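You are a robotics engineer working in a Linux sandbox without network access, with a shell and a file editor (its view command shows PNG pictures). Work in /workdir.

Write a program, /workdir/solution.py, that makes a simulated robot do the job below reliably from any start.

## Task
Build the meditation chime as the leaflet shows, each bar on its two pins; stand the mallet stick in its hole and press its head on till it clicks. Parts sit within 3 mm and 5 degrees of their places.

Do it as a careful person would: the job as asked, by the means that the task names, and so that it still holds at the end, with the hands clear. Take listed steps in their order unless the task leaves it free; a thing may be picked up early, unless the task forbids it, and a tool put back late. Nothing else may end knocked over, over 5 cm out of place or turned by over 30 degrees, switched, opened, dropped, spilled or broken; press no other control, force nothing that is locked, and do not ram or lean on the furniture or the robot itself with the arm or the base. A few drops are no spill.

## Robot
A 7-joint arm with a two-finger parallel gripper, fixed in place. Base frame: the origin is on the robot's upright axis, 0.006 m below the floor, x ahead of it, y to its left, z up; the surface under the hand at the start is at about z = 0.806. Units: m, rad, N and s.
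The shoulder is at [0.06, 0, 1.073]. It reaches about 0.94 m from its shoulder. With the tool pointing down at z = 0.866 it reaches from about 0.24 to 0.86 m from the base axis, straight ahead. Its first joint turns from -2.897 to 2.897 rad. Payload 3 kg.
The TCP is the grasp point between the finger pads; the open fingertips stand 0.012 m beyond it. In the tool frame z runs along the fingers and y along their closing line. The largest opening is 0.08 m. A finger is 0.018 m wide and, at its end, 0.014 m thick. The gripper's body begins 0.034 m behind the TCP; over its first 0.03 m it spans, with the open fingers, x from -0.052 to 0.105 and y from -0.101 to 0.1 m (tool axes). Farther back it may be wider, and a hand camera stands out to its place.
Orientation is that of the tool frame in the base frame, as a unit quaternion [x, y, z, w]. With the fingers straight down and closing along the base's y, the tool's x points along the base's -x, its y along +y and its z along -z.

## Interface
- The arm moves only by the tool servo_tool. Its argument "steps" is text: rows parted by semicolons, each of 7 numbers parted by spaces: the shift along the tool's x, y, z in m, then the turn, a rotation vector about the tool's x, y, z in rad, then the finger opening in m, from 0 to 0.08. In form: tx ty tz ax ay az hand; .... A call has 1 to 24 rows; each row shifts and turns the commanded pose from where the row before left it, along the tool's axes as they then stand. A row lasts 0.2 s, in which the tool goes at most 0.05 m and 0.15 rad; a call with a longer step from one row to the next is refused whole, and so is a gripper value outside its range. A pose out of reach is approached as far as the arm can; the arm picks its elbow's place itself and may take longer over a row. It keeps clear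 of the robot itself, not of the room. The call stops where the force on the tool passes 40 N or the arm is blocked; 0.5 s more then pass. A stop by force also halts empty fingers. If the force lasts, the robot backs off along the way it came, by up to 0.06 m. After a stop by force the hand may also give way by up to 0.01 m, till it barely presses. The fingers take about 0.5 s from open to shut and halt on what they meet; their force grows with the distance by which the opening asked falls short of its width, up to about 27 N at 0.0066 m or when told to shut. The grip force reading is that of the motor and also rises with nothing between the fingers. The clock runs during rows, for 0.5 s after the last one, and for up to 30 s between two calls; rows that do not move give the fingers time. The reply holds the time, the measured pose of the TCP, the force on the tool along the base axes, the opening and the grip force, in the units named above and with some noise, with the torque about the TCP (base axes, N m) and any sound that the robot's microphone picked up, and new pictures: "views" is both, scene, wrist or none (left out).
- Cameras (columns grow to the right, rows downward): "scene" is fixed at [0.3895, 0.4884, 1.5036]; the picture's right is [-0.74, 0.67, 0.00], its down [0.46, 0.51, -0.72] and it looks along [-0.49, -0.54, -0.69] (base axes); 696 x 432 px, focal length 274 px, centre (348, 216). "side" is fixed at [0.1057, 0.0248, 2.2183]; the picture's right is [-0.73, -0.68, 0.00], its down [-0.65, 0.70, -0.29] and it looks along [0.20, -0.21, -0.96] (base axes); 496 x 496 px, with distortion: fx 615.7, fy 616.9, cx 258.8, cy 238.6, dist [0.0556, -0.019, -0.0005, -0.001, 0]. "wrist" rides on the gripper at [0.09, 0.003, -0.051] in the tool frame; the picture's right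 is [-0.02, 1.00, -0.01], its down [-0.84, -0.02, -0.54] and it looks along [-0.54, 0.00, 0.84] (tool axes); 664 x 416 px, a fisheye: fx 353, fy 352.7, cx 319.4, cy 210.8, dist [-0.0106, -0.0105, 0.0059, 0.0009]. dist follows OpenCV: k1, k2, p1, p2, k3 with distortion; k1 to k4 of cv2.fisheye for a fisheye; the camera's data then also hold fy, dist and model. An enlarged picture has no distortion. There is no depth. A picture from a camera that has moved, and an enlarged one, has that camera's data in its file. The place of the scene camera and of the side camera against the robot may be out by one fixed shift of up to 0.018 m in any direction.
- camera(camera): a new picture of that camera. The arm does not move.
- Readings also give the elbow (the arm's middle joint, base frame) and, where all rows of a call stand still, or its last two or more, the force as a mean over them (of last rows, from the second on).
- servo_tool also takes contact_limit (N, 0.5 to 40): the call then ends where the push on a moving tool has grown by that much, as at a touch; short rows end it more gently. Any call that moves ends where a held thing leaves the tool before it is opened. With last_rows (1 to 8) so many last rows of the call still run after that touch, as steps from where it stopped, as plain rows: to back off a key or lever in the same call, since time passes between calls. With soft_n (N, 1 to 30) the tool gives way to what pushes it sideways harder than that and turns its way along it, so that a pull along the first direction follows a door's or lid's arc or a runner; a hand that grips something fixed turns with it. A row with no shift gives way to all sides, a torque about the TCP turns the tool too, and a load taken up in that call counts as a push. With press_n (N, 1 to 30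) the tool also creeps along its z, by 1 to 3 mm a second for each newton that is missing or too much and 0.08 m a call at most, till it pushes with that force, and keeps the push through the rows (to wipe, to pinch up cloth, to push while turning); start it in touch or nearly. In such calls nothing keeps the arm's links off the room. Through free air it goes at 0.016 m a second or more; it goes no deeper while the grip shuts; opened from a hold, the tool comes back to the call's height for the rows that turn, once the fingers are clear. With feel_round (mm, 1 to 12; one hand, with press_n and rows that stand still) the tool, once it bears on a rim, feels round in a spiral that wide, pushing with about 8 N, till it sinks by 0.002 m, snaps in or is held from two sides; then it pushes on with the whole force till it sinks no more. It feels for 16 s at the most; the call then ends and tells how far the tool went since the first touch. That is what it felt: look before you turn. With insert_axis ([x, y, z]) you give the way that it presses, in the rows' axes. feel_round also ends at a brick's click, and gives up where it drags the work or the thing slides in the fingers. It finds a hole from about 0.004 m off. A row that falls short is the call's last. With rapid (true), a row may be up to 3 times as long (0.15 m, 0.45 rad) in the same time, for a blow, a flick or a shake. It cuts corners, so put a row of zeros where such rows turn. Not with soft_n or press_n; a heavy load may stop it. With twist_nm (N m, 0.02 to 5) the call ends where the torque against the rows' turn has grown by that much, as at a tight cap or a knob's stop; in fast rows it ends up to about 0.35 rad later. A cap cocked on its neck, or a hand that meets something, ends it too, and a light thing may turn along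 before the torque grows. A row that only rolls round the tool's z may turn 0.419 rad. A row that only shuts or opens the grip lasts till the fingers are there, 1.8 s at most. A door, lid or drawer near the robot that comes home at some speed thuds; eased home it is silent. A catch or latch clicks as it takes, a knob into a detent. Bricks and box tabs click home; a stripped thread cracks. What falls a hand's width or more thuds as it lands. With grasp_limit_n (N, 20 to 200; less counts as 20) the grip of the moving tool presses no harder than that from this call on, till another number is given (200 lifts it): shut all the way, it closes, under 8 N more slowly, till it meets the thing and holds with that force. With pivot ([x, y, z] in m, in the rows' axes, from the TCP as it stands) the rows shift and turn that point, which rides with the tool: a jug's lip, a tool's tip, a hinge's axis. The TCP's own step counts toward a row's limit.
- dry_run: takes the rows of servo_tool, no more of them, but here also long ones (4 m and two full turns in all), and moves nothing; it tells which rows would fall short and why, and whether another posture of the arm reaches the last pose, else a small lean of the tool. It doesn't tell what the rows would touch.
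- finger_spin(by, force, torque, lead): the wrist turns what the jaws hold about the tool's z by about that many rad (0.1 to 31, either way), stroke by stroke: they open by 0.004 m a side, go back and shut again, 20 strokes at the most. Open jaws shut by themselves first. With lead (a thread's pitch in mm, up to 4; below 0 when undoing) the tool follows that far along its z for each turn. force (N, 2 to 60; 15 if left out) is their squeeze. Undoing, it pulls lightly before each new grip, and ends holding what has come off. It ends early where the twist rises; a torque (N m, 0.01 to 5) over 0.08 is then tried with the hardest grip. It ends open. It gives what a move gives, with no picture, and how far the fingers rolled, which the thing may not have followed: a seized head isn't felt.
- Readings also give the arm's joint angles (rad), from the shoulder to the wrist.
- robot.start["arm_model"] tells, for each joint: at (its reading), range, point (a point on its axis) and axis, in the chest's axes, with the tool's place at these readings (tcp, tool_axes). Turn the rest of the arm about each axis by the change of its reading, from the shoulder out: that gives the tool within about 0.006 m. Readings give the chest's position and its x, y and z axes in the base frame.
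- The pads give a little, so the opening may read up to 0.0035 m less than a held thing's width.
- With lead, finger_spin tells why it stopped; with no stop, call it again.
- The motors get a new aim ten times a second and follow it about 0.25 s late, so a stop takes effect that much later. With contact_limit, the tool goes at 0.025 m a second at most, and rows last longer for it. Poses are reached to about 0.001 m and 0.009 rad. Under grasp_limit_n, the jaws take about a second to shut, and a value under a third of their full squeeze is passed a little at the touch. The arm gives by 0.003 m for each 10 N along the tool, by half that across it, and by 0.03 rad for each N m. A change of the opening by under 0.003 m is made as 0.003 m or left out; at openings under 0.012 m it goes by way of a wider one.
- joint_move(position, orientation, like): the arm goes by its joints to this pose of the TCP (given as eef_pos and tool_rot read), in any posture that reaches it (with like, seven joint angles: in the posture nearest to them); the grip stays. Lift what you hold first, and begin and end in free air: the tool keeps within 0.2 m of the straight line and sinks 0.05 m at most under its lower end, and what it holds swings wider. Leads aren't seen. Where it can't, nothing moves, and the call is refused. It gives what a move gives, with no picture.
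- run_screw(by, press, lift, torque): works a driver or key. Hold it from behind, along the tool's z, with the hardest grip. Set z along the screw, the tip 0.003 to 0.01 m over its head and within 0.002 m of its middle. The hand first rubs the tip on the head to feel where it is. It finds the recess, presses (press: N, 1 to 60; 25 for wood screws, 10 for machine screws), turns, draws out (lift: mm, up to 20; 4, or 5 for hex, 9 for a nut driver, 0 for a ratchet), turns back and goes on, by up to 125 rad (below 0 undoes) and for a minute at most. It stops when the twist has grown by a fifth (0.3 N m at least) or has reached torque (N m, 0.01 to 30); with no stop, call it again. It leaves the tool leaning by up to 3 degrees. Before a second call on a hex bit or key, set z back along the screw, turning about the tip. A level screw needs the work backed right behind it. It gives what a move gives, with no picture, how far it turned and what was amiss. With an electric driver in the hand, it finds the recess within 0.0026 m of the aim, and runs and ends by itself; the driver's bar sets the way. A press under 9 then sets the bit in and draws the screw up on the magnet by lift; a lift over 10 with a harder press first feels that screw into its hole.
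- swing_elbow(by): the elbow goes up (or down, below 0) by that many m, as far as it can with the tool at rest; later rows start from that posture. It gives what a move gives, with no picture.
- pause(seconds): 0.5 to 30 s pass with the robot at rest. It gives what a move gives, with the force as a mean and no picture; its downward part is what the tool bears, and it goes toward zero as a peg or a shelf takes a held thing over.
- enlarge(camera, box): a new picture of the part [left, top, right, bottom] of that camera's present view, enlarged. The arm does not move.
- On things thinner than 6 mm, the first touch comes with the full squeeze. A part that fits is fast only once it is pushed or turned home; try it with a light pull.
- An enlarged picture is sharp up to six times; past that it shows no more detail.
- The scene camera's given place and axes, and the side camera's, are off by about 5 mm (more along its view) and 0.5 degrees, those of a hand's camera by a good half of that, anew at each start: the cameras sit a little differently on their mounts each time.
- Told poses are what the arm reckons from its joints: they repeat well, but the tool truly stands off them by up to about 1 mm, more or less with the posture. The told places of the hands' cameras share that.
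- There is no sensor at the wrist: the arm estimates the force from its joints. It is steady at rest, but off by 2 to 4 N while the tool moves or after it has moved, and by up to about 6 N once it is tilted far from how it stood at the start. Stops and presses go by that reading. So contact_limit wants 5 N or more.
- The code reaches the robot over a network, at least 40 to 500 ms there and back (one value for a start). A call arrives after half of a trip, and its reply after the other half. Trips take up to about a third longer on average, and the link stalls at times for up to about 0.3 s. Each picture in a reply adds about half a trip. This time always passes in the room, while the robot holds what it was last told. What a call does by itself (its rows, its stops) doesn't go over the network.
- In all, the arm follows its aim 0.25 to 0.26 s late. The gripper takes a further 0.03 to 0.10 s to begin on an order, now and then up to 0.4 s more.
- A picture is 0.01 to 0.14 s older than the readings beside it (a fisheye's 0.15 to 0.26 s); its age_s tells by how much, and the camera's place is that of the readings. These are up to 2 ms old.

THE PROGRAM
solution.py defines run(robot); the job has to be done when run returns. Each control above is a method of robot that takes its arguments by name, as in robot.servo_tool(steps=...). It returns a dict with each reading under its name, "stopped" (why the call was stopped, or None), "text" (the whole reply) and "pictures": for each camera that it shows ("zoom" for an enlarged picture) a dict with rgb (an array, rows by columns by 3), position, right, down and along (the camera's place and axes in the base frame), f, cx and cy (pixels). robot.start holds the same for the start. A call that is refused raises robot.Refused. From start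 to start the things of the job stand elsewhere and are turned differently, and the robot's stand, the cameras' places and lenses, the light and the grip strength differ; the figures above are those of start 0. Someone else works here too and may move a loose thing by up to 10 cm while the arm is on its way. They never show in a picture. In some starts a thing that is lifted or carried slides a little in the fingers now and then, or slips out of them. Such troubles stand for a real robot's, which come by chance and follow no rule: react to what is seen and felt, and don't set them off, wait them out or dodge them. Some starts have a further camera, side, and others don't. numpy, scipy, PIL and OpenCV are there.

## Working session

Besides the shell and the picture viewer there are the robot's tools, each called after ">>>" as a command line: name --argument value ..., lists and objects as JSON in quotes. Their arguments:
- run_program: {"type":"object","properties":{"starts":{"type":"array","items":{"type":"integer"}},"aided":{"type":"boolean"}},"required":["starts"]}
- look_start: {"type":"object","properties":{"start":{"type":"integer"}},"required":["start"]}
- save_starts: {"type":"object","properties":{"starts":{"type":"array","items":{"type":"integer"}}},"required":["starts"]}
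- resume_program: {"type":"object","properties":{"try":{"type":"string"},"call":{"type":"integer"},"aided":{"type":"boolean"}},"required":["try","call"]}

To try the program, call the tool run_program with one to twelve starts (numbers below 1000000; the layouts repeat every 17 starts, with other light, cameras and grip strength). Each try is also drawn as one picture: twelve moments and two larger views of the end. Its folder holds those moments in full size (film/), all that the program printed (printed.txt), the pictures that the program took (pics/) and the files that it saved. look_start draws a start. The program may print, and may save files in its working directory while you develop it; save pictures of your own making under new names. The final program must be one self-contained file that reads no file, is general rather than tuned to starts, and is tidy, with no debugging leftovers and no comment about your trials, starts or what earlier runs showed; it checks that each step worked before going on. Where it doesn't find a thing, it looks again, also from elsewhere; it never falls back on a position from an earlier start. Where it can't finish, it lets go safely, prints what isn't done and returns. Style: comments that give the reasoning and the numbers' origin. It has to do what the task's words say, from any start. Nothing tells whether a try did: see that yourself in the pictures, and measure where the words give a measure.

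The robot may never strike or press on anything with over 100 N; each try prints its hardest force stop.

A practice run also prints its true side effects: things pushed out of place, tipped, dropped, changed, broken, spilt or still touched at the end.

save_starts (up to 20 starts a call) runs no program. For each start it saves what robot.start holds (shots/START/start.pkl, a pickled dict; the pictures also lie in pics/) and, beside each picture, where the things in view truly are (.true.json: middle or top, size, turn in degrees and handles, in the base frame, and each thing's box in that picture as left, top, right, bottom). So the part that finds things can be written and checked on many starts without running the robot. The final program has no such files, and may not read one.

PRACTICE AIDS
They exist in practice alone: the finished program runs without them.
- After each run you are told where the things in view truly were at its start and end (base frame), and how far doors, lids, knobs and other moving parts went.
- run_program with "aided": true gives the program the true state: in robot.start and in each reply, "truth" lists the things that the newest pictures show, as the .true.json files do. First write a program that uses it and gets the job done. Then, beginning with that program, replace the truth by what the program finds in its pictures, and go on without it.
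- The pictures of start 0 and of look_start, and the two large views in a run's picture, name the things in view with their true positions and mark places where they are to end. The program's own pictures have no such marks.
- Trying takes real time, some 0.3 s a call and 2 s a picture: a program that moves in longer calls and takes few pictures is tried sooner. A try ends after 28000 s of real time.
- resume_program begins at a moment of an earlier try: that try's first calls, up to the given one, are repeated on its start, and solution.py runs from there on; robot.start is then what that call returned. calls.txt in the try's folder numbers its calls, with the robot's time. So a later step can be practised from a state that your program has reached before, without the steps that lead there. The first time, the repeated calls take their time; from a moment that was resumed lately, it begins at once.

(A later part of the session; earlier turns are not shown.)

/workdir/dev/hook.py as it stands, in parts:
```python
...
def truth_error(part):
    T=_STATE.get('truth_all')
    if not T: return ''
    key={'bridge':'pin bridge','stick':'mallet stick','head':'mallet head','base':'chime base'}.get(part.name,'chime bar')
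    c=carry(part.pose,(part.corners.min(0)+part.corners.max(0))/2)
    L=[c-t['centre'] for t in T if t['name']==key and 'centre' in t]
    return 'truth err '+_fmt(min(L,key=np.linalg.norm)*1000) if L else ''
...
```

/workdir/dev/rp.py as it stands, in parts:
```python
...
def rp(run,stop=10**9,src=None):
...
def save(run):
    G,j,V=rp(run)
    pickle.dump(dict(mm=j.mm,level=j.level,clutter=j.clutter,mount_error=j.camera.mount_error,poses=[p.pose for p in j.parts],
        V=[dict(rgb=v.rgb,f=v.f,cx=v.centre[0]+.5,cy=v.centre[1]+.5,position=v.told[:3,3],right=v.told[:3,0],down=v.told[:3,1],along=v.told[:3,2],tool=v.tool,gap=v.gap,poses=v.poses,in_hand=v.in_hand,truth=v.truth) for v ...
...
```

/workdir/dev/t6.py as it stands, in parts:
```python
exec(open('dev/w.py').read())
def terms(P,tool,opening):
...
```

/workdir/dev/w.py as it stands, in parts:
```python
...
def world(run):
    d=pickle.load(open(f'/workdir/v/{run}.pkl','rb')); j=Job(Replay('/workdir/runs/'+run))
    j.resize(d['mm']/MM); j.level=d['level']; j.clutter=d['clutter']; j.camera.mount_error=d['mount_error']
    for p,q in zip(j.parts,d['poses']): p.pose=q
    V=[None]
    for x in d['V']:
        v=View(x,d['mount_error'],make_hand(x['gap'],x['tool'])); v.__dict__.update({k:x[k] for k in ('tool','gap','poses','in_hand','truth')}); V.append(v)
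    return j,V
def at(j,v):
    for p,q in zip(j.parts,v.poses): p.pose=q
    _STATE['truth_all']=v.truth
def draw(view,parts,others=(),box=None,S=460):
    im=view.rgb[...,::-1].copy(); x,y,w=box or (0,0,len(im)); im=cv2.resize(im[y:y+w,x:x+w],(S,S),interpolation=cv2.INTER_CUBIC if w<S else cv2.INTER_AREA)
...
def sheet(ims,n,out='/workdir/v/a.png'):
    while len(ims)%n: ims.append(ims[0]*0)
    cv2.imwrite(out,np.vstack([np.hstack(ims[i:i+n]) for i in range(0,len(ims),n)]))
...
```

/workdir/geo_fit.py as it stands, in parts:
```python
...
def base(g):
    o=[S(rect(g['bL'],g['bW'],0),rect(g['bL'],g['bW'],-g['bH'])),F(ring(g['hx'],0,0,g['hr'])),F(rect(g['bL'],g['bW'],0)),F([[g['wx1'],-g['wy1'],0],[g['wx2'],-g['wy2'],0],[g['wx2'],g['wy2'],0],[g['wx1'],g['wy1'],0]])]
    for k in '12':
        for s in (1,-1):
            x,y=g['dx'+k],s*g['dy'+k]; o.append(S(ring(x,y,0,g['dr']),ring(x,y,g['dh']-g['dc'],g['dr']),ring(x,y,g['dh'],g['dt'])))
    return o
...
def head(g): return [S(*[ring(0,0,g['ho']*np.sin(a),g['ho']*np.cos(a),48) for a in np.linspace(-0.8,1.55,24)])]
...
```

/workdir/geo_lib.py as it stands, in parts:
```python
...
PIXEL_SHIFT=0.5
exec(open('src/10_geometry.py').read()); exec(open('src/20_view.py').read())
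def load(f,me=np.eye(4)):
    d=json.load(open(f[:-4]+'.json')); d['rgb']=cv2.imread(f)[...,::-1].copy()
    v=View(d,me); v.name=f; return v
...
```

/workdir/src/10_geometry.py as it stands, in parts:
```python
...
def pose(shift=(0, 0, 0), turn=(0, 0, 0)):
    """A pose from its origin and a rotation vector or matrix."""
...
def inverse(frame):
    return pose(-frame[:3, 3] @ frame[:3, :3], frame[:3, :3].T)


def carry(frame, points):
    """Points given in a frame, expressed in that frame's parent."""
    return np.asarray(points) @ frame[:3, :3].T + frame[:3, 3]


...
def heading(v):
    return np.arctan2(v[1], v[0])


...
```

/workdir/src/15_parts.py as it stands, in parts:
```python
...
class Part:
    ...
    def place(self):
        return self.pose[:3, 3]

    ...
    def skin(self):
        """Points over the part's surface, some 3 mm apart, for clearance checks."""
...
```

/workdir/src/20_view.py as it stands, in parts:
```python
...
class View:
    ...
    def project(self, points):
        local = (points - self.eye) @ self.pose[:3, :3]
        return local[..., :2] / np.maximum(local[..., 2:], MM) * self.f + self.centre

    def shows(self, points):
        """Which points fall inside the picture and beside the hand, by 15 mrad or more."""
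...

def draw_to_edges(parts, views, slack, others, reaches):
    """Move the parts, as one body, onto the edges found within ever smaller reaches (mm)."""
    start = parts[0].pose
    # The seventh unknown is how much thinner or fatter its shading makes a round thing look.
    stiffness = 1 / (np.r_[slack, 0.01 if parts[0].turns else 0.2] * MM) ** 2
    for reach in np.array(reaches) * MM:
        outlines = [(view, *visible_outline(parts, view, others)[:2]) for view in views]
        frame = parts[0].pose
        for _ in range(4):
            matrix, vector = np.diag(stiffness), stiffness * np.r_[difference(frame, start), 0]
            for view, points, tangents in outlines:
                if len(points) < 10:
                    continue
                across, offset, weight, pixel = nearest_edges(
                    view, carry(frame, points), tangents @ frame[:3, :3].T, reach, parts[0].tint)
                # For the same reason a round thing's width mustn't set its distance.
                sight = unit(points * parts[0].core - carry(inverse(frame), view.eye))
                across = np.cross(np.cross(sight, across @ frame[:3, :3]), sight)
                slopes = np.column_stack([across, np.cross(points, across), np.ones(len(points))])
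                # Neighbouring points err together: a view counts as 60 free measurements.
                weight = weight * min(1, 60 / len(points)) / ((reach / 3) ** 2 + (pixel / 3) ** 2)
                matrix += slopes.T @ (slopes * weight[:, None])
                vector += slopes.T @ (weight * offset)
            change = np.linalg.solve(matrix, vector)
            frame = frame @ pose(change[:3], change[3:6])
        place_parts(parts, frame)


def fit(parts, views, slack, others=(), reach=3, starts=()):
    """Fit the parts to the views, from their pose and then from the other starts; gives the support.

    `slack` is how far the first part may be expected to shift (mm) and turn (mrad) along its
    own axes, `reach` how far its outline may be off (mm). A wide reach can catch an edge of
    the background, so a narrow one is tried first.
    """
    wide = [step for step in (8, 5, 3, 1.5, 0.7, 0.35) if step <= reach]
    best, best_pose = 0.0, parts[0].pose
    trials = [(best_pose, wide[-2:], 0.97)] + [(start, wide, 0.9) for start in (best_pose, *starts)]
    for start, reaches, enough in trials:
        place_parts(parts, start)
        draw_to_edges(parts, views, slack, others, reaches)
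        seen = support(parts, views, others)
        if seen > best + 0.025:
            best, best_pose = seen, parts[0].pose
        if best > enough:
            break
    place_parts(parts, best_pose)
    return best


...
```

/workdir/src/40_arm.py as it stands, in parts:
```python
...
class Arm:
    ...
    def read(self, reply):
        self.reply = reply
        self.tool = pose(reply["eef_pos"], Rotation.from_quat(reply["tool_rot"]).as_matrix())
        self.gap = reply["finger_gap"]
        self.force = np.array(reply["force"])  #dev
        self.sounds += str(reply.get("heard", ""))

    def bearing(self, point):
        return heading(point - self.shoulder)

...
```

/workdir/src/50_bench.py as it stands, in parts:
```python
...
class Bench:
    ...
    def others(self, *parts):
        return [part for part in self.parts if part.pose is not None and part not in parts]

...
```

```bash
cd /workdir && cat L; grep -c . runs/012_start0/log.txt; grep -n "=====\|SETBACK" runs/012_start0/log.txt | cut -c1-110 | head -40; W=150 ./L 012_start0 "== stick" | head -60
```

```text
#!/bin/bash
# L run from to  : log excerpt
sed -n "/$2/,/${3:-ZZZZ}/p" /workdir/runs/$1/log.txt | grep -v -E "^ |travel at|Traceback|settled|None {.stops so far|^$" | cut -d' ' -f2,4- | sed 's/ truth err / T/; s/stopped in row/row/; s/the force on the tool changed by as much as was ask[ed]*/touch/' | cut -c1-${W:-150}
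1315
62:c54 p22 t103 ===== bridge
88:c82 p28 t171 ===== bridge
115:c104 p34 t211 ===== red bar
142:c126 p40 t253 ===== orange bar
170:c154 p46 t301 ===== yellow bar
184:c165 p48 t323 SETBACK the yellow bar slipped out of the fingers
218:c198 p59 t384 ===== green bar
228:c212 p61 t412 SETBACK the fingers missed the green bar
254:c237 p67 t454 ===== teal bar
281:c262 p73 t501 ===== blue bar
307:c286 p79 t544 ===== purple bar
340:c318 p89 t613 ===== white bar
436:c424 p115 t846 SETBACK something is in the hand's way
440:c428 p116 t856 SETBACK the white bar isn't where it was
555:c598 p158 t1328 ===== stick
715:c762 p206 t1666 SETBACK the stick slipped out of the fingers
905:c975 p268 t2100 SETBACK the stick slipped out of the fingers
926:c988 p274 t2139 SETBACK the stick isn't where it was
p158 ===== stick
p160 refit stick 0.87 [0.5 -0.7 -1.8 -0.4 -1.7 -48.1] T[-1.0 -0.5 0.6]
p160 plan 0.56 0.53 [-0.0 0.0 -14.0] [0.0 -0.0 -57.3] 7.38 37.79
p161 refit stick 0.89 [-0.0 -0.0 -0.0 0.2 0.0 -6.6] T[-1.1 -0.5 0.6]
p161 plan 0.56 0.53 [-0.0 -0.0 -14.0] [0.0 0.0 -57.3] 12.99 37.79
p162 refit stick 0.89 [0.0 -0.0 0.1 0.2 0.2 6.6] T[-1.0 -0.5 0.8]
p162 at grasp [-0.2 -0.1 -0.3 -4.7 -3.5 3.3] [0.6 -1.6 0.9] 37.40
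p162 gripped 7.40 7.79 26.90 [0.9 -1.2 1.3]
p162 place cost 0.03
p163 refit stick 0.87 [0.0 -0.4 0.7 1.1 -1.9 -0.0] T[-0.7 -0.5 1.1]
p163 in hand [0.0 -0.4 -14.3] [-1.5 -1.0 -1000.0]
p163 chime 0.81 [-0.3 0.7 -2.5 0.7 -0.7 0.4] T[0.6 1.0 2.5]
p164 refit stick 0.89 [0.0 0.1 0.2 0.9 3.0 0.0] T[0.0 0.2 1.3]
p164 in hand [0.0 -0.3 -14.5] [-4.4 -2.1 -1000.0]
p164 chime 0.76 [0.4 -0.3 1.0 1.3 -3.8 -0.8] T[0.0 0.9 3.4]
p164 move ended row 19: touch [-0.5 -1.0 -8.3 -1.8 -4.4 -1.0] [3.0 0.1 2.8]
p164 lowered [0.4 1.1 -3.7] [3.0 0.1 2.8]
p165 refit stick 0.95 [0.0 -0.1 0.0 -1.7 4.5 -0.0] T[-0.8 -0.6 1.3]
p165 in hand [0.0 -0.3 -14.5] [-9.1 -0.7 -1000.0]
p165 chime 0.72 [1.1 -0.2 1.2 0.2 -4.5 0.5] T[-0.9 0.2 4.7]
p165 is on? [-0.2 1.0 -5.5] 0.00 0.27
p168 refit stick 0.90 [1.8 -0.5 -6.2 9.7 13.8 34.6] T[-1.1 -0.8 0.6]
p168 on seat? stick [0.8 0.2 -6.2] 0.96
p170 refit stick 0.92 [-0.2 -0.3 -0.1 -0.2 0.4 49.6] T[-1.2 -0.5 0.5]
p170 plan 0.58 0.53 [0.0 -0.0 -14.0] [-0.0 0.0 -57.3] 28.77 37.79
p171 refit stick 0.90 [-0.0 -0.0 -0.0 -0.2 -0.2 3.2] T[-1.2 -0.4 0.5]
p171 plan 0.57 0.53 [0.0 -0.0 -14.0] [-0.0 0.0 -57.3] 37.04 37.79
p172 refit stick 0.92 [0.1 0.1 -0.0 -0.5 0.7 -122.0] T[-1.2 -0.5 0.4]
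p172 at grasp [0.6 -0.2 -0.3 3.4 1.3 -2.5] [2.8 -0.4 1.1] 37.70
p172 gripped 7.40 7.79 27.30 [2.8 -0.3 1.2]
p172 place cost 0.01
p173 refit stick 0.98 [0.2 0.2 0.6 1.8 5.6 -0.0] T[-0.1 -0.8 1.1]
p173 in hand [-0.5 -0.3 -14.2] [6.8 -1.3 -1000.0]
p173 chime 0.85 [-0.2 0.1 -0.9 -1.5 1.6 0.5] T[-0.7 0.2 3.8]
p174 refit stick 0.98 [-0.1 -0.1 0.4 -0.0 0.5 -0.0] T[-0.8 -0.1 1.3]
p174 in hand [-0.5 -0.2 -14.6] [7.3 -1.7 -1000.0]
p174 chime 0.80 [0.3 0.0 0.6 -1.8 -0.6 1.2] T[-0.9 0.0 4.4]
p174 move ended row 20: touch [-0.0 -1.1 -7.0 -0.5 -0.4 4.8] [0.3 -1.3 1.6]
p174 lowered [0.4 0.3 -5.0] [0.3 -1.3 1.6]
p175 refit stick 0.96 [0.0 0.1 -0.1 0.5 5.3 -0.0] T[-0.2 0.1 1.2]
p175 in hand [-0.5 -0.3 -14.5] [12.1 -4.0 -999.9]
p175 chime 0.71 [0.7 -0.1 0.7 -1.3 -1.9 0.7] T[-1.4 -0.5 5.1]
p175 is on? [-0.5 0.3 -6.1] 0.00 0.45
p178 refit stick 0.90 [0.7 -1.2 -6.7 10.7 12.1 42.6] T[-1.0 0.3 0.7]
p178 on seat? stick [-0.2 -0.4 -6.7] 0.92
p178 off aim [-1.7 0.5 -0.4 2.1 -2.1 6.4]
p180 refit stick 0.89 [0.2 0.1 0.0 -0.2 0.2 40.4] T[-1.0 0.2 0.7]
p180 plan 0.58 0.53 [0.0 -0.0 -14.0] [-0.0 0.0 -57.3] 26.56 37.79
p181 refit stick 0.90 [0.0 0.0 0.0 -0.4 0.2 -0.4] T[-1.0 0.2 0.8]
p181 plan 0.55 0.53 [0.0 -0.0 -14.0] [-0.0 0.0 -57.3] 22.77 37.79
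p182 refit stick 0.91 [0.0 0.0 0.2 -0.2 0.3 -6.4] T[-1.0 0.2 0.9]
p182 at grasp [-0.3 0.2 0.4 -1.6 -1.8 -4.8] [1.7 0.3 0.2] 37.70
p182 gripped 7.70 7.79 26.40 [1.7 0.4 0.3]
p182 place cost 0.02
p183 refit stick 0.90 [0.2 0.2 0.2 5.6 3.3 -0.0] T[-0.9 -0.7 0.8]
p183 in hand [0.3 -0.3 -14.5] [4.5 1.6 -1000.0]
p183 chime 0.85 [-1.3 0.1 -1.5 0.6 3.1 -1.3] T[-0.5 0.4 3.6]
p184 refit stick 0.92 [-0.0 -0.0 -0.0 -0.9 -0.5 -0.0] T[-0.9 -0.3 1.2]
p184 in hand [0.3 -0.2 -14.5] [3.6 1.3 -1000.0]
p184 chime 0.79 [-0.4 0.1 -0.2 1.5 1.9 -0.3] T[-0.1 0.6 3.3]
```

```bash
cd /workdir && grep -n "=====\|SETBACK" runs/012_start1/log.txt | cut -c1-110 | head -30; W=150 ./L 012_start1 "== white" | head -60
```

```text
60:c51 p22 t92 ===== bridge
86:c79 p28 t159 ===== bridge
113:c102 p34 t198 ===== red bar
140:c128 p40 t243 ===== orange bar
174:c161 p47 t304 ===== yellow bar
200:c184 p53 t342 ===== green bar
226:c207 p59 t383 ===== teal bar
252:c231 p65 t425 ===== blue bar
278:c254 p71 t465 ===== purple bar
308:c285 p79 t519 ===== white bar
p79 ===== white bar
p79 plan 2.78 1.71 [-0.0 -0.7 7.8] [0.0 0.0 -57.3] -30.44 35.11
p80 refit white bar 1.00 [-1.0 0.6 0.2 64.1 -12.5 1.2] T[0.8 0.1 -0.5]
p80 plan 1.72 1.71 [0.0 -0.3 7.0] [0.0 0.0 -57.3] -30.34 35.11
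p81 refit white bar 1.00 [-0.2 -0.1 0.7 82.4 -0.5 -0.1] T[0.4 0.2 0.2]
p81 at grasp [0.1 -0.3 0.2 0.2 -2.7 2.6] [-1.4 4.2 0.3] 34.90
p81 gripped 19.80 21.11 42.00 [-1.4 4.3 0.3]
p81 place cost 0.04
p82 refit white bar 0.98 [0.4 0.2 -0.1 12.5 -6.2 1.7] T[0.8 0.3 0.4]
p82 in hand [-0.6 0.2 6.7] [3.4 -12.5 -999.9]
p82 chime 0.77 [-0.2 0.3 -0.2 1.6 -1.8 -2.3] T[-0.6 0.6 3.9]
p83 refit white bar 0.97 [-0.3 0.2 -0.0 21.9 0.8 0.3] T[0.0 0.2 0.7]
p83 in hand [-0.3 0.4 6.7] [2.6 -34.4 -999.4]
p83 chime 0.76 [-0.4 0.1 -0.1 1.9 -3.0 -0.1] T[-0.8 1.0 3.9]
p83 lowered [0.1 0.1 8.8] [0.4 1.4 1.9]
p84 refit white bar 0.95 [0.1 -0.1 -1.4 6.9 -0.8 -2.4] T[0.0 0.3 0.1]
p84 in hand [-0.4 0.3 8.1] [3.4 -41.3 -999.1]
p84 chime 0.76 [0.0 -0.1 -0.1 -0.2 -1.4 -3.4] T[-0.8 0.9 3.8]
p84 is on? [0.7 0.0 7.3] 8.22 0.26
p85 refit white bar 0.97 [0.4 0.3 -3.3 0.7 -14.5 1.7] T[-0.3 0.2 -0.5]
p85 on seat? white bar [0.5 0.3 -3.3] 0.84
p87 refit white bar 0.98 [0.7 -0.2 -3.0 9.2 -10.5 2.0] T[0.1 0.1 -0.2]
p87 on seat? white bar [0.7 -0.1 -3.0] 0.81
p87 move ended row 13: touch [0.3 -1.1 -8.1 2.6 -1.1 -1.4] [-1.8 1.4 0.4]
p87 touch True [0.6 -1.0 0.1] [-0.6 -0.3 0.0]
p88 refit white bar 0.97 [0.5 0.1 -3.6 0.2 -15.1 2.3] T[-0.2 0.1 -0.8]
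p88 on seat? white bar [0.5 0.1 -3.6] 0.88
p88 off aim [0.3 -0.8 4.3 -2.8 -2.4 -0.4]
p90 refit white bar 0.97 [0.8 -0.4 -3.0 8.4 -11.2 3.2] T[0.3 0.0 -0.2]
p90 on seat? white bar [0.8 -0.4 -3.0] 0.82
p90 plan 10.61 1.71 [0.0 0.0 4.4] [0.0 0.0 -57.3] -40.80 35.11 DRAG [-0.0 -10.0 0.0]
p91 refit white bar 0.97 [-0.4 0.5 -0.6 -1.0 -4.9 -1.1] T[-0.2 0.1 -0.8]
p91 plan 10.22 1.71 [-0.0 0.0 4.3] [0.0 0.0 -57.3] -40.92 35.11 DRAG [-0.0 -10.0 0.0]
p91 move ended row 13: touch [0.5 0.1 -8.8 -1.8 -0.8 3.1] [0.6 3.9 1.6]
p91 touch True [-0.5 -0.3 0.8] [7.2 -6.9 0.0]
p92 refit white bar 0.97 [0.6 7.0 0.1 0.3 -0.1 7.7] T[0.4 0.4 -0.7]
p92 on seat? white bar [1.1 -2.9 -3.5] 1.17
p92 off aim [0.5 -0.0 2.3 -1.7 -0.6 3.6]
p94 refit white bar 0.98 [1.0 6.9 0.6 7.8 5.0 7.7] T[0.7 0.6 -0.2]
p94 on seat? white bar [1.4 -3.0 -3.0] 1.21
p94 move ended row 13: touch [0.5 0.3 -8.3 2.1 5.3 -0.7] [-1.6 0.7 2.3]
p94 touch True [-0.6 -0.1 0.3] [-3.2 1.2 0.0]
p95 refit white bar 0.95 [1.2 -1.0 -3.9 9.1 -20.9 10.1] T[0.1 -0.0 -1.1]
p95 on seat? white bar [1.3 -0.9 -3.9] 1.43
p95 off aim [0.9 -0.4 2.8 8.0 2.8 2.8]
p97 refit white bar 0.97 [1.4 -1.4 -3.0 17.2 -10.9 10.2] T[0.5 -0.2 -0.2]
p97 on seat? white bar [1.5 -1.4 -3.0] 1.30
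p97 plan 10.61 1.71 [0.0 0.0 4.6] [0.0 0.0 -57.3] -40.30 35.11 DRAG [0.0 -10.0 0.1]
p98 refit white bar 0.96 [-0.1 0.6 -0.7 1.8 -10.7 -0.6] T[0.1 0.1 -0.9]
p98 plan 10.22 1.71 [-0.0 0.0 4.3] [0.0 0.0 -57.3] -40.40 35.11 DRAG [-0.0 -10.0 0.1]
p98 move ended row 13: touch [-0.9 -0.3 -9.0 -7.3 -3.2 -0.3] [-1.0 1.3 1.4]
p98 touch True [0.8 0.5 1.0] [7.3 -6.9 0.0]
p99 refit white bar 0.28 [0.7 2.0 -1.0 2.7 -5.9 -1.0] T[4.4 -3.8 -1.8]
p99 off aim [-0.3 -0.9 3.7 -8.2 1.9 -5.3]
p101 refit white bar 1.00 [0.8 7.7 0.5 -6.5 9.9 0.7] T[0.3 0.1 -0.3]
p101 on seat? white bar [2.1 -3.1 -3.1] 1.14
p101 move ended row 13: touch [0.2 -0.5 -8.4 2.9 3.4 0.5] [-0.8 1.8 1.4]
p101 touch True [0.2 -0.5 0.4] [-3.7 0.7 0.0]
p102 refit white bar 0.97 [1.3 -0.8 -3.9 9.3 -20.8 9.3] T[0.0 0.2 -1.1]
p102 on seat? white bar [1.4 -0.7 -3.9] 1.41
```

```bash
cd /workdir && grep -h "touch base\|agree 6" runs/012_start[01]/log.txt | cut -c1-150; for s in 0 1; do echo; grep "chime \|on seat" runs/012_start$s/log.txt | head -40 | awk '/chime/{printf "%s(%s) ", $NF,$5} /on seat/{print "|",$6,$(NF-3),$(NF-2),$(NF-1),$NF}'; done; grep -n "def confirm_chime" -A14 dev/src_v1/70_job.py | head -30; grep -n "ON_THE\|LEVEL" dev/src_v1/*
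```

```text
c18 p7 t44 agree 6 size 966.16 level 805.93 mount [-0.3 -1.4 2.0 -1.4 0.3 -4.0] base [323.3 -213.8 840.7]
c21 p7 t56 touch base [-0.3 -0.1 0.4] [2.5 1.4 0.9]
c22 p7 t59 touch base 0.29 [-0.4 1.1 5.3]
c14 p7 t36 agree 6 size 1055.36 level 803.45 mount [2.1 -0.5 -3.1 -4.1 0.6 -1.5] base [388.0 442.2 841.4]
c17 p7 t48 touch base [0.3 1.0 0.3] [-0.7 2.0 1.1]
c18 p7 t51 touch base 0.26 [-1.5 1.0 5.1]

2.2](0.94) 2.6](0.91) 2.5](1.00) | bridge [-1.3 -0.0 -0.3] 0.28
1.9](0.97) 2.4](0.97) 3.0](0.95) | bridge [-0.3 0.1 -0.3] 0.46
2.8](0.98) 2.6](0.97) 3.0](0.98) | red [0.8 -0.9 -1.8] 0.65
2.9](0.98) 2.9](0.81) 2.9](0.83) | orange [0.4 -0.3 -1.2] 0.61
3.2](0.88) 3.4](0.81) 3.4](0.78) | yellow [0.3 0.1 -1.1] 0.44
3.0](0.87) 3.4](0.89) 3.2](0.92) | green [0.2 0.6 -2.3] 1.08
3.4](0.92) 3.4](0.90) 3.5](0.87) | teal [0.0 0.5 -2.2] 0.58
3.3](0.93) 3.8](0.89) 4.0](0.89) | blue [-0.1 0.7 -2.7] 0.91
3.9](0.76) 5.2](0.79) 5.4](0.78) | purple [-0.3 -0.2 -4.0] 1.05
| purple [-0.1 -0.4 -2.3] 0.61
5.1](0.69) 5.1](0.68) 5.5](0.66) 
1.6](0.95) 2.2](0.98) 2.3](0.98) | bridge [0.8 0.3 -0.1] 0.16
1.2](0.99) 1.8](0.98) 2.0](0.92) | bridge [-0.7 0.3 0.4] 0.64
1.8](0.98) 2.1](0.96) 2.2](0.97) | red [-0.0 -0.7 -1.1] 0.22
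2.3](0.96) 2.4](0.94) 2.7](0.94) | orange [-0.6 -0.1 -1.5] 0.36
2.5](0.95) 3.0](0.89) 3.0](0.91) | yellow [0.4 0.7 -1.6] 0.80
2.6](0.94) 2.9](0.90) 3.2](0.93) | green [0.6 0.0 -1.8] 0.63
3.1](0.93) 3.3](0.91) 3.5](0.93) | teal [0.3 -0.3 -2.2] 0.82
3.3](0.93) 3.6](0.90) 3.8](0.91) | blue [0.4 -0.2 -2.6] 1.30
4.0](0.89) 4.1](0.82) 4.1](0.82) | purple [0.2 -0.1 -3.1] 1.25
| purple [0.5 -0.3 -2.5] 0.82
3.9](0.77) 3.9](0.76) 3.8](0.76) 57:    def confirm_chime(self, views):
58-        before = self.base.pose
59-        others = self.others(*self.built)
60-        fit(self.built, views, ON_THE_LEVEL, others)
61-        # Close over the base, the load hides and shades much of it.
62-        seen = support(self.built, views[-1:], others)
63-        note("chime", seen, difference(before, self.base.pose) * 1000, truth_error(self.base))  #dev
64-        if seen < 0.4:
65-            place_parts(self.built, before)
66-            self.chime_lost = True
67-            raise Setback("the base isn't where it was")
68-
69-    def measure_load(self, view):
70-        """Where the held part sits in the fingers; along the pads it may have slid or turned."""
71-        part = self.held
dev/src_v1/50_bench.py:11:ON_THE_LEVEL = (5, 5, 1, 2, 2, 30)
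dev/src_v1/70_job.py:60:        fit(self.built, views, ON_THE_LEVEL, others)
```

```bash
cd /workdir && W=140 ./L 012_start0 "== yellow" "== teal" | grep -v "in hand\|chime"; W=140 ./L 012_start0 "== purple" "== white" | tail -8
```

```text
p46 ===== yellow bar
p46 plan 14.60 14.48 [-16.8 -2.1 7.2] [-0.0 6.9 -56.9] -93.78 25.18
p47 refit yellow bar 0.99 [1.0 0.3 0.6 161.4 9.8 0.8] T[-0.6 -0.5 -0.4]
p47 plan 3.01 3.00 [-0.0 -0.6 8.1] [-0.0 0.0 -57.3] -95.28 27.32
p48 refit yellow bar 0.99 [0.1 -0.2 0.9 105.1 -4.7 -0.3] T[-0.9 -0.7 0.4]
p48 at grasp [-0.3 -0.1 -1.1 -2.9 1.4 -1.0] [-1.3 -1.6 3.6] 26.90
p48 gripped 18.20 19.32 26.40 [2.2 -1.8 4.7]
p48 place cost 0.15
p48   > servo_tool row 6: the held thing left the tool; the commanded pose is now the measured one {} [2.5, 0.8, 0.6] 0.00
p48 move ended row 6: the held thing left the tool; the commanded pose is  [-28.2 151.8 1.6 -52.9 1.4 59.7] [2.5 0.8 0.6]
p48 SETBACK the yellow bar slipped out of the fingers
p51     purple bar 0.81 0.98 [-356.4 24.2 -14.2] [0.1 0.4 10.0]
p51 spotted purple bar 1.39 T[0.9 -0.2 -0.8]
p51     yellow bar 0.82 0.96 [-290.3 26.4 -15.6] [-0.0 -1.6 9.9]
p51 spotted yellow bar 1.38 T[0.8 -0.5 -2.0]
p53 refit yellow bar 1.00 [0.6 0.5 1.9 176.9 -6.8 2.3] T[-0.7 -1.0 -0.2]
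p53 plan 2.04 1.71 [0.0 0.0 5.2] [0.0 0.0 -57.3] 88.53 33.32
p54 refit yellow bar 0.99 [-0.1 -0.2 -0.1 13.1 0.1 0.4] T[-0.6 -1.0 -0.3]
p54 plan 1.71 1.71 [0.0 0.0 5.5] [0.0 0.0 -57.3] 88.54 33.32
p55 refit yellow bar 0.95 [0.1 -0.1 0.1 12.4 -0.8 0.2] T[-0.6 -0.8 -0.2]
p55 at grasp [-0.2 0.0 -0.1 -4.5 -2.3 5.1] [2.3 -1.2 -0.3] 33.80
p55 gripped 18.50 19.32 27.00 [2.2 -1.1 0.0]
p55 place cost 0.14
p56 refit yellow bar 1.00 [-0.3 -0.1 0.9 -30.9 5.5 2.6] T[-0.2 -0.5 1.2]
p57 refit yellow bar 1.00 [0.1 0.0 0.0 -8.8 -2.6 0.7] T[-0.2 -0.4 1.7]
p57 lowered [-0.0 0.3 10.8] [1.6 -0.4 0.6]
p58 refit yellow bar 1.00 [0.2 -0.1 -0.1 -1.0 1.0 -2.3] T[0.1 0.5 1.1]
p58 is on? [-0.2 0.2 10.7] 10.44 0.42
p59 refit yellow bar 1.00 [0.3 0.1 -1.1 1.2 4.0 -6.5] T[0.3 0.0 0.3]
p59 on seat? yellow bar [0.3 0.1 -1.1] 0.44
p59 ===== green bar
p59 plan 4.35 3.00 [-0.0 0.8 8.4] [-0.0 0.0 -57.3] 13.36 27.32
p60 refit green bar 0.99 [-1.0 -0.7 0.7 -37.7 -15.5 -4.0] T[-1.0 -0.1 -0.0]
p60 plan 3.00 3.00 [0.0 0.6 8.3] [-0.0 0.0 -57.3] 12.87 27.32
p61 refit green bar 0.93 [0.3 0.2 1.1 -47.7 -8.4 -0.4] T[-1.4 0.1 1.0]
p61 at grasp [0.3 -0.0 -0.8 1.2 -2.9 3.6] [0.9 -0.6 -0.1] 27.40
p61 gripped 0.00 19.32 19.70 [1.6 -0.3 4.4]
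p61 SETBACK the fingers missed the green bar
p61 plan 10.65 9.71 [32.0 0.3 7.1] [-0.0 0.0 -57.3] 16.63 33.32
p62 refit green bar 1.00 [-0.8 9.0 -1.9 -49.0 3.9 2.2] T[-0.9 0.2 0.4]
p62 plan 10.36 5.71 [-16.0 0.2 6.8] [-0.0 0.0 -57.3] 11.79 33.32
p63 refit green bar 1.00 [0.1 0.4 -0.0 -77.0 3.8 0.4] T[-1.0 0.1 0.4]
p63 at grasp [0.0 -0.5 -0.4 -0.2 3.0 -2.8] [0.2 -1.2 0.8] 33.10
p63 gripped 18.20 19.32 27.20 [0.2 -1.3 0.9]
p63 place cost 0.29
p64 refit green bar 1.00 [0.2 0.2 0.4 -13.8 -1.6 -4.6] T[-0.9 -0.6 1.1]
p65 refit green bar 1.00 [0.2 -0.0 0.2 -3.4 -1.7 -0.4] T[-0.4 0.0 1.5]
p65 lowered [-0.1 0.4 8.1] [1.7 -1.7 -0.5]
p66 refit green bar 1.00 [-0.3 0.1 -0.2 -2.6 0.3 1.1] T[-1.3 0.0 0.8]
p66 is on? [0.1 0.5 8.0] 7.86 0.12
p67 refit green bar 1.00 [0.2 0.7 -2.3 -6.9 -17.5 0.3] T[-1.1 0.1 -0.6]
p67 on seat? green bar [0.2 0.6 -2.3] 1.08
p67 ===== teal bar
p86 in hand [0.1 -0.2 4.9] [-5.4 33.3 -999.4]
p86 chime 0.78 [-0.1 0.0 0.2 -1.1 2.8 0.6] T[1.2 0.4 5.4]
p86 is on? [-0.2 0.5 9.7] 10.19 0.44
p87 refit purple bar 0.99 [-0.2 -0.2 -4.0 6.3 17.0 2.1] T[-0.9 -0.2 -1.1]
p87 on seat? purple bar [-0.3 -0.2 -4.0] 1.05
p89 refit purple bar 0.96 [-0.2 -0.3 -2.3 -7.4 -7.4 1.7] T[-0.9 -0.5 0.6]
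p89 on seat? purple bar [-0.1 -0.4 -2.3] 0.61
p89 ===== white bar
```

```bash
cd /workdir && cat dev/rp.py dev/replay.py; ls -la v/*.pkl | head; df -h . | tail -1; python3 - <<'E'
import pickle
st,C=pickle.load(open('/workdir/runs/012_start1/calls.pkl','rb'))
for n,kw,q in C[3:30]:
    if isinstance(q,dict) and q.get('truth'): print(q['truth'][0]); break
E
```

```text
"""rp(run, stop) -> Job replayed with the run's own program"""
exec(open('/workdir/dev/replay.py').read())
def rp(run,stop=10**9,src=None):
    run='/workdir/runs/'+run; G={}; exec(compile(open(src or run+'/solution.py').read(),'sol','exec'),G)
    r=Replay(run,stop); j=G['Job'](G['_Spy'](r)); V=[]
    old=j.camera.enlarge
    def enl(box):
        v=old(box); v.tool=j.arm.tool; v.gap=j.arm.gap; v.poses=[p.pose for p in j.parts]; v.in_hand=j.in_hand; v.truth=r.C[r.i-1][2].get('truth'); V.append(G["copy"].copy(v)); V[-1].log=None; return v
    j.camera.enlarge=enl
    try: j.build()
    except (End,G['Setback']) as e: print('ended',e)
    return G,j,V
def save(run):
    G,j,V=rp(run)
    pickle.dump(dict(mm=j.mm,level=j.level,clutter=j.clutter,mount_error=j.camera.mount_error,poses=[p.pose for p in j.parts],
        V=[dict(rgb=v.rgb,f=v.f,cx=v.centre[0]+.5,cy=v.centre[1]+.5,position=v.told[:3,3],right=v.told[:3,0],down=v.told[:3,1],along=v.told[:3,2],tool=v.tool,gap=v.gap,poses=v.poses,in_hand=v.in_hand,truth=v.truth) for v in V]),open(f'/workdir/v/{run}.pkl','wb'))
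if __name__=='__main__':
    for r in sys.argv[1:]: save(r)
"""usage: exec this after setting RUN (folder) and SRC (program). Gives Replay robot + helpers."""
import json,glob,sys,time,os,pickle
os.environ['REPLAY']='1'
import numpy as np, cv2
np.set_printoptions(precision=2,suppress=True,linewidth=170)
class End(BaseException): pass
class Replay:
    class Refused(Exception): pass
    def __init__(s,run,stop=10**9):
        s.start,s.C=pickle.load(open(run+'/calls.pkl','rb')); s.F=sorted(glob.glob(run+'/pics/*zoom.png'),key=lambda f:int(os.path.basename(f).split('_')[0])); s.i=s.k=0; s.stop=stop
    def __getattr__(s,name):
        def call(**kw):
            if s.i>=min(len(s.C),s.stop): raise End('end')
            n,k,r=s.C[s.i]; s.i+=1
            if n!=name: raise End(f'diverged at {s.i}: {n} vs {name}')
            if isinstance(r,str): raise s.Refused(r)
            if 'zoom' in r['pictures']: r['pictures']['zoom']['rgb']=cv2.imread(s.F[s.k])[...,::-1].copy(); s.k+=1
            return r
        return call
-rw-r--r-- 1 agent agent 104870612 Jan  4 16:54 v/010_start0.pkl
-rw-r--r-- 1 agent agent 192379723 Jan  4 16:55 v/010_start1.pkl
-rw-r--r-- 1 agent agent 197720123 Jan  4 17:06 v/010_start12.pkl
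-rw-r--r-- 1 agent agent 130092337 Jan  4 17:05 v/010_start2.pkl
-rw-r--r-- 1 agent agent 202995091 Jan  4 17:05 v/010_start3.pkl
-rw-r--r-- 1 agent agent 132787291 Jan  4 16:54 v/010_start5.pkl
-rw-r--r-- 1 agent agent 141996082 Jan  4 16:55 v/010_start6.pkl
-rw-r--r-- 1 agent agent 130069851 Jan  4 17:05 v/010_start9.pkl
-rw-r--r-- 1 agent agent     99883 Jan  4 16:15 v/world0.pkl
-rw-r--r-- 1 agent agent    116275 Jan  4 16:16 v/world13.pkl
/dev/vda        252G  4.1G   78G   6% /
{'name': 'chime base', 'centre': [0.387, 0.442, 0.829], 'size': [0.346, 0.13, 0.051], 'yaw': -43.0, 'tilt': 0, 'foot_top_z': [0.803, 0.854]}
```

```bash
cd /workdir && python3 - <<'E'
import re
s=open('dev/rp.py').read()
s=s.replace("V[-1].log=None","V[-1].light=None").replace("v.in_hand=j.in_hand;","v.in_hand=j.in_hand; v.built=[j.parts.index(p) for p in j.built]; v.held=j.held and j.parts.index(j.held);")
s=s.replace("def save(run):\n    G,j,V=rp(run)","def save(run):\n    G,j,V=rp(run,int(os.environ.get('STOP',10**9)))").replace("clutter=j.clutter,","clutter=j.clutter,boards=j.boards,").replace("in_hand=v.in_hand,","in_hand=v.in_hand,built=v.built,held=v.held,")
open('dev/rp.py','w').write(s)
s=open('dev/w.py').read()
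s=s.replace("j.clutter=d['clutter'];","j.clutter=d['clutter']; j.boards=d.get('boards',j.boards);").replace("{k:x[k] for k in ('tool','gap','poses','in_hand','truth')}","{k:x.get(k) for k in ('tool','gap','poses','in_hand','truth','built','held')}")
s=s.replace("    _STATE['truth_all']=v.truth","    _STATE['truth_all']=v.truth\n    if v.built: j.built=[j.parts[k] for k in v.built]; j.held=v.held and j.parts[v.held]; j.in_hand=v.in_hand; j.arm.tool=j.arm.aim=v.tool; j.arm.gap=v.gap")
open('dev/w.py','w').write(s)
E
(STOP=320 python3 dev/rp.py 012_start0 & STOP=310 python3 dev/rp.py 012_start1; wait); ls -la v/012*
```

```text
ended end
ended end
-rw-r--r-- 1 agent agent 118332595 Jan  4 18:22 v/012_start0.pkl
-rw-r--r-- 1 agent agent 114353975 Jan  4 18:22 v/012_start1.pkl
```

```bash
cd /workdir && cat > dev/t7.py <<'E'
exec(open('dev/w.py').read())
import inspect
src=open('src/20_view.py').read(); a=src.index('def draw_to_edges'); b=src.index('def fit(')
exec(src[a:b].replace('0.01 if parts[0].turns else 0.2','FAT').replace("            frame = frame @ pose(change","            LAST[:]=[change[6]*1000,np.median(pixel)*1000]\n            frame = frame @ pose(change"))
LAST=[0,0]
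for run in sys.argv[1:]:
    j,V=world(run); print(run,j.mm)
    first=[k for k in range(23,len(V)) if V[k].held is not None]
    for g in (2.2,1.5,1.0):
        GAMMA=g; FAT=1; out=[]
        for n,p in enumerate(j.parts[3:11],3):
            ks=[k for k in first if V[k].held==n]
            if not ks: continue
            row=[]
            for k in (ks[0]-2,ks[0]-1,ks[-1]+1):
                if k+1>=len(V): continue
                v=V[k]; v.light=np.float32(v.rgb)**g; at(j,V[k+1] if k!=ks[0]-1 else V[k]); _STATE['truth_all']=v.truth
                t=min((t for t in v.truth if t['name']=='chime bar'),key=lambda t:np.linalg.norm(t['centre']-p.middle))
                p.pose=pose((*p.place[:2],t['centre'][2]+p.extent[2]/2),(0,0,heading(p.pose[:3,0])))
                m=p.marks; p.marks=[]
                s=fit([p],[v],(5,5,.01,.01,.01,50),j.others(p)); p.marks=m
                row.append(f'{LAST[0]:+.2f}'+(f'/{LAST[1]:.2f}' if n==3 else ''))
            out.append(p.name[:3]+' '+' '.join(row))
        print(g,' | '.join(out))
        row=[]
        for k in (2,3,4,5,6,7,25,26,27):
            v=V[k]; v.light=np.float32(v.rgb)**g; at(j,V[k]); j.base.pose=V[8].poses[0]; m=j.base.marks; j.base.marks=[]
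            fit([j.base],[v],(5,5,.01,.01,.01,50),j.others(j.base)); j.base.marks=m; row.append(f'{LAST[0]:+.2f}/{LAST[1]:.2f}')
        print('   base',*row)
    del V
E
python3 dev/t7.py 012_start0 012_start1
```

```text
012_start0 0.0009661600047614375
2.2 red -0.06/0.46 +0.01/0.29 -0.03/0.45 | ora -0.04 +0.05 +0.00 | yel -0.03 +0.06 +0.01 | gre -0.12 +0.05 -0.03 | tea -0.02 +0.06 -0.04 | blu -0.10 +0.02 -0.05 | pur -0.17 +0.02 -0.04
   base -0.15/0.92 -0.03/0.75 -0.20/0.71 -0.17/0.72 -0.20/0.70 -0.07/0.70 +0.16/0.35 +0.17/0.33 +0.00/0.21
1.5 red +0.00/0.46 +0.03/0.29 -0.02/0.45 | ora +0.02 +0.08 +0.04 | yel +0.04 +0.11 +0.08 | gre -0.06 +0.07 +0.01 | tea +0.06 +0.10 +0.02 | blu -0.02 +0.05 +0.00 | pur -0.08 +0.06 +0.04
   base -0.16/0.92 -0.05/0.75 -0.19/0.71 -0.19/0.72 -0.19/0.70 -0.11/0.70 +0.13/0.35 +0.14/0.33 +0.01/0.21
1.0 red +0.07/0.46 +0.06/0.29 -0.00/0.45 | ora +0.08 +0.10 +0.09 | yel +0.12 +0.15 +0.16 | gre -0.01 +0.09 +0.05 | tea +0.13 +0.13 +0.07 | blu +0.04 +0.07 +0.06 | pur -0.01 +0.09 +0.12
   base -0.15/0.92 -0.06/0.75 -0.18/0.71 -0.21/0.72 -0.18/0.70 -0.13/0.70 +0.10/0.35 +0.11/0.33 +0.01/0.21
012_start1 0.0010553562531497006
2.2 red -0.05/0.46 -0.02/0.29 -0.03/0.46 | ora -0.02 +0.07 -0.01 | yel -0.01 +0.06 +0.02 | gre -0.03 +0.05 +0.00 | tea -0.19 +0.06 -0.03 | blu -0.09 +0.03 -0.02 | pur -0.08 +0.01 -0.05 | whi -0.08 +0.06 -0.05
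   base -0.11/0.95 -0.10/0.77 -0.14/0.73 -0.04/0.76 -0.03/0.74 -0.18/0.73 +0.08/0.32 +0.13/0.36 +0.08/0.35
1.5 red -0.04/0.46 -0.01/0.29 -0.03/0.46 | ora +0.00 +0.09 -0.02 | yel +0.00 +0.07 +0.02 | gre -0.02 +0.05 +0.01 | tea -0.14 +0.05 -0.02 | blu -0.07 +0.04 -0.01 | pur -0.04 +0.02 -0.02 | whi -0.04 +0.08 -0.02
   base -0.08/0.95 -0.09/0.77 -0.12/0.73 -0.03/0.76 -0.03/0.74 -0.18/0.73 +0.07/0.32 +0.07/0.36 +0.05/0.35
1.0 red -0.02/0.46 -0.01/0.29 -0.02/0.46 | ora +0.02 +0.10 -0.02 | yel +0.02 +0.08 +0.03 | gre -0.00 +0.05 +0.01 | tea -0.10 +0.04 -0.00 | blu -0.04 +0.05 +0.01 | pur -0.02 +0.03 +0.01 | whi -0.01 +0.09 +0.02
   base -0.06/0.95 -0.09/0.77 -0.11/0.73 -0.02/0.76 -0.03/0.74 -0.19/0.73 +0.07/0.32 +0.07/0.36 +0.02/0.35
```

```bash
cd /workdir && cat dev/ed.py; cat > dev/t8.py <<'E'
exec(open('dev/w.py').read())
j,V=world('010_start5'); at(j,V[23]); j.arm.aim=V[23].tool
h=j.head.place; b=j.arm.bearing(h); F=pose((*h[:2],j.level),(0,0,b))
c=carry(inverse(F),j.clutter)*1000; c=c[np.linalg.norm(c[:,:2],axis=1)<260]
im=np.full((560,560,3),255,np.uint8)
def px(p): return (int(280-p[1]),int(200-p[0]))
for p in c[np.argsort(c[:,2])]: cv2.circle(im,px(p),2,(int(min(255,p[2]*2)),0,int(max(0,255-p[2]*2))),-1)
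for q in j.others(): 
    for p in carry(inverse(F),q.skin()[::3])*1000: cv2.circle(im,px(p),1,(0,160,0),-1)
near=c[np.linalg.norm(c[:,:2],axis=1)<130]; print(near.min(0),near.max(0))
ks=[k for k in range(8,23) if V[k].shows(h[None])[0]]; k=min(ks,key=lambda k:np.linalg.norm(V[k].project(h)-332)); print(k)
sheet([im,draw(V[k],[j.head],S=560)],2)
E
python3 dev/t8.py
```

```text
def sub(p,*pairs):
    p='/workdir/src/'+p; s=open(p).read()
    for a,b in zip(pairs[::2],pairs[1::2]):
        assert a in s,(p,a); s=s.replace(a,b)
    open(p,'w').write(s)
def between(p,a,b,new):
    p='/workdir/src/'+p; s=open(p).read(); i=s.index(a); j=s.index(b,i+1) if b else len(s)
    open(p,'w').write(s[:i]+new+s[j:])
[ -60.81 -123.57   30.98] [128.6  129.45 110.98]
17
```

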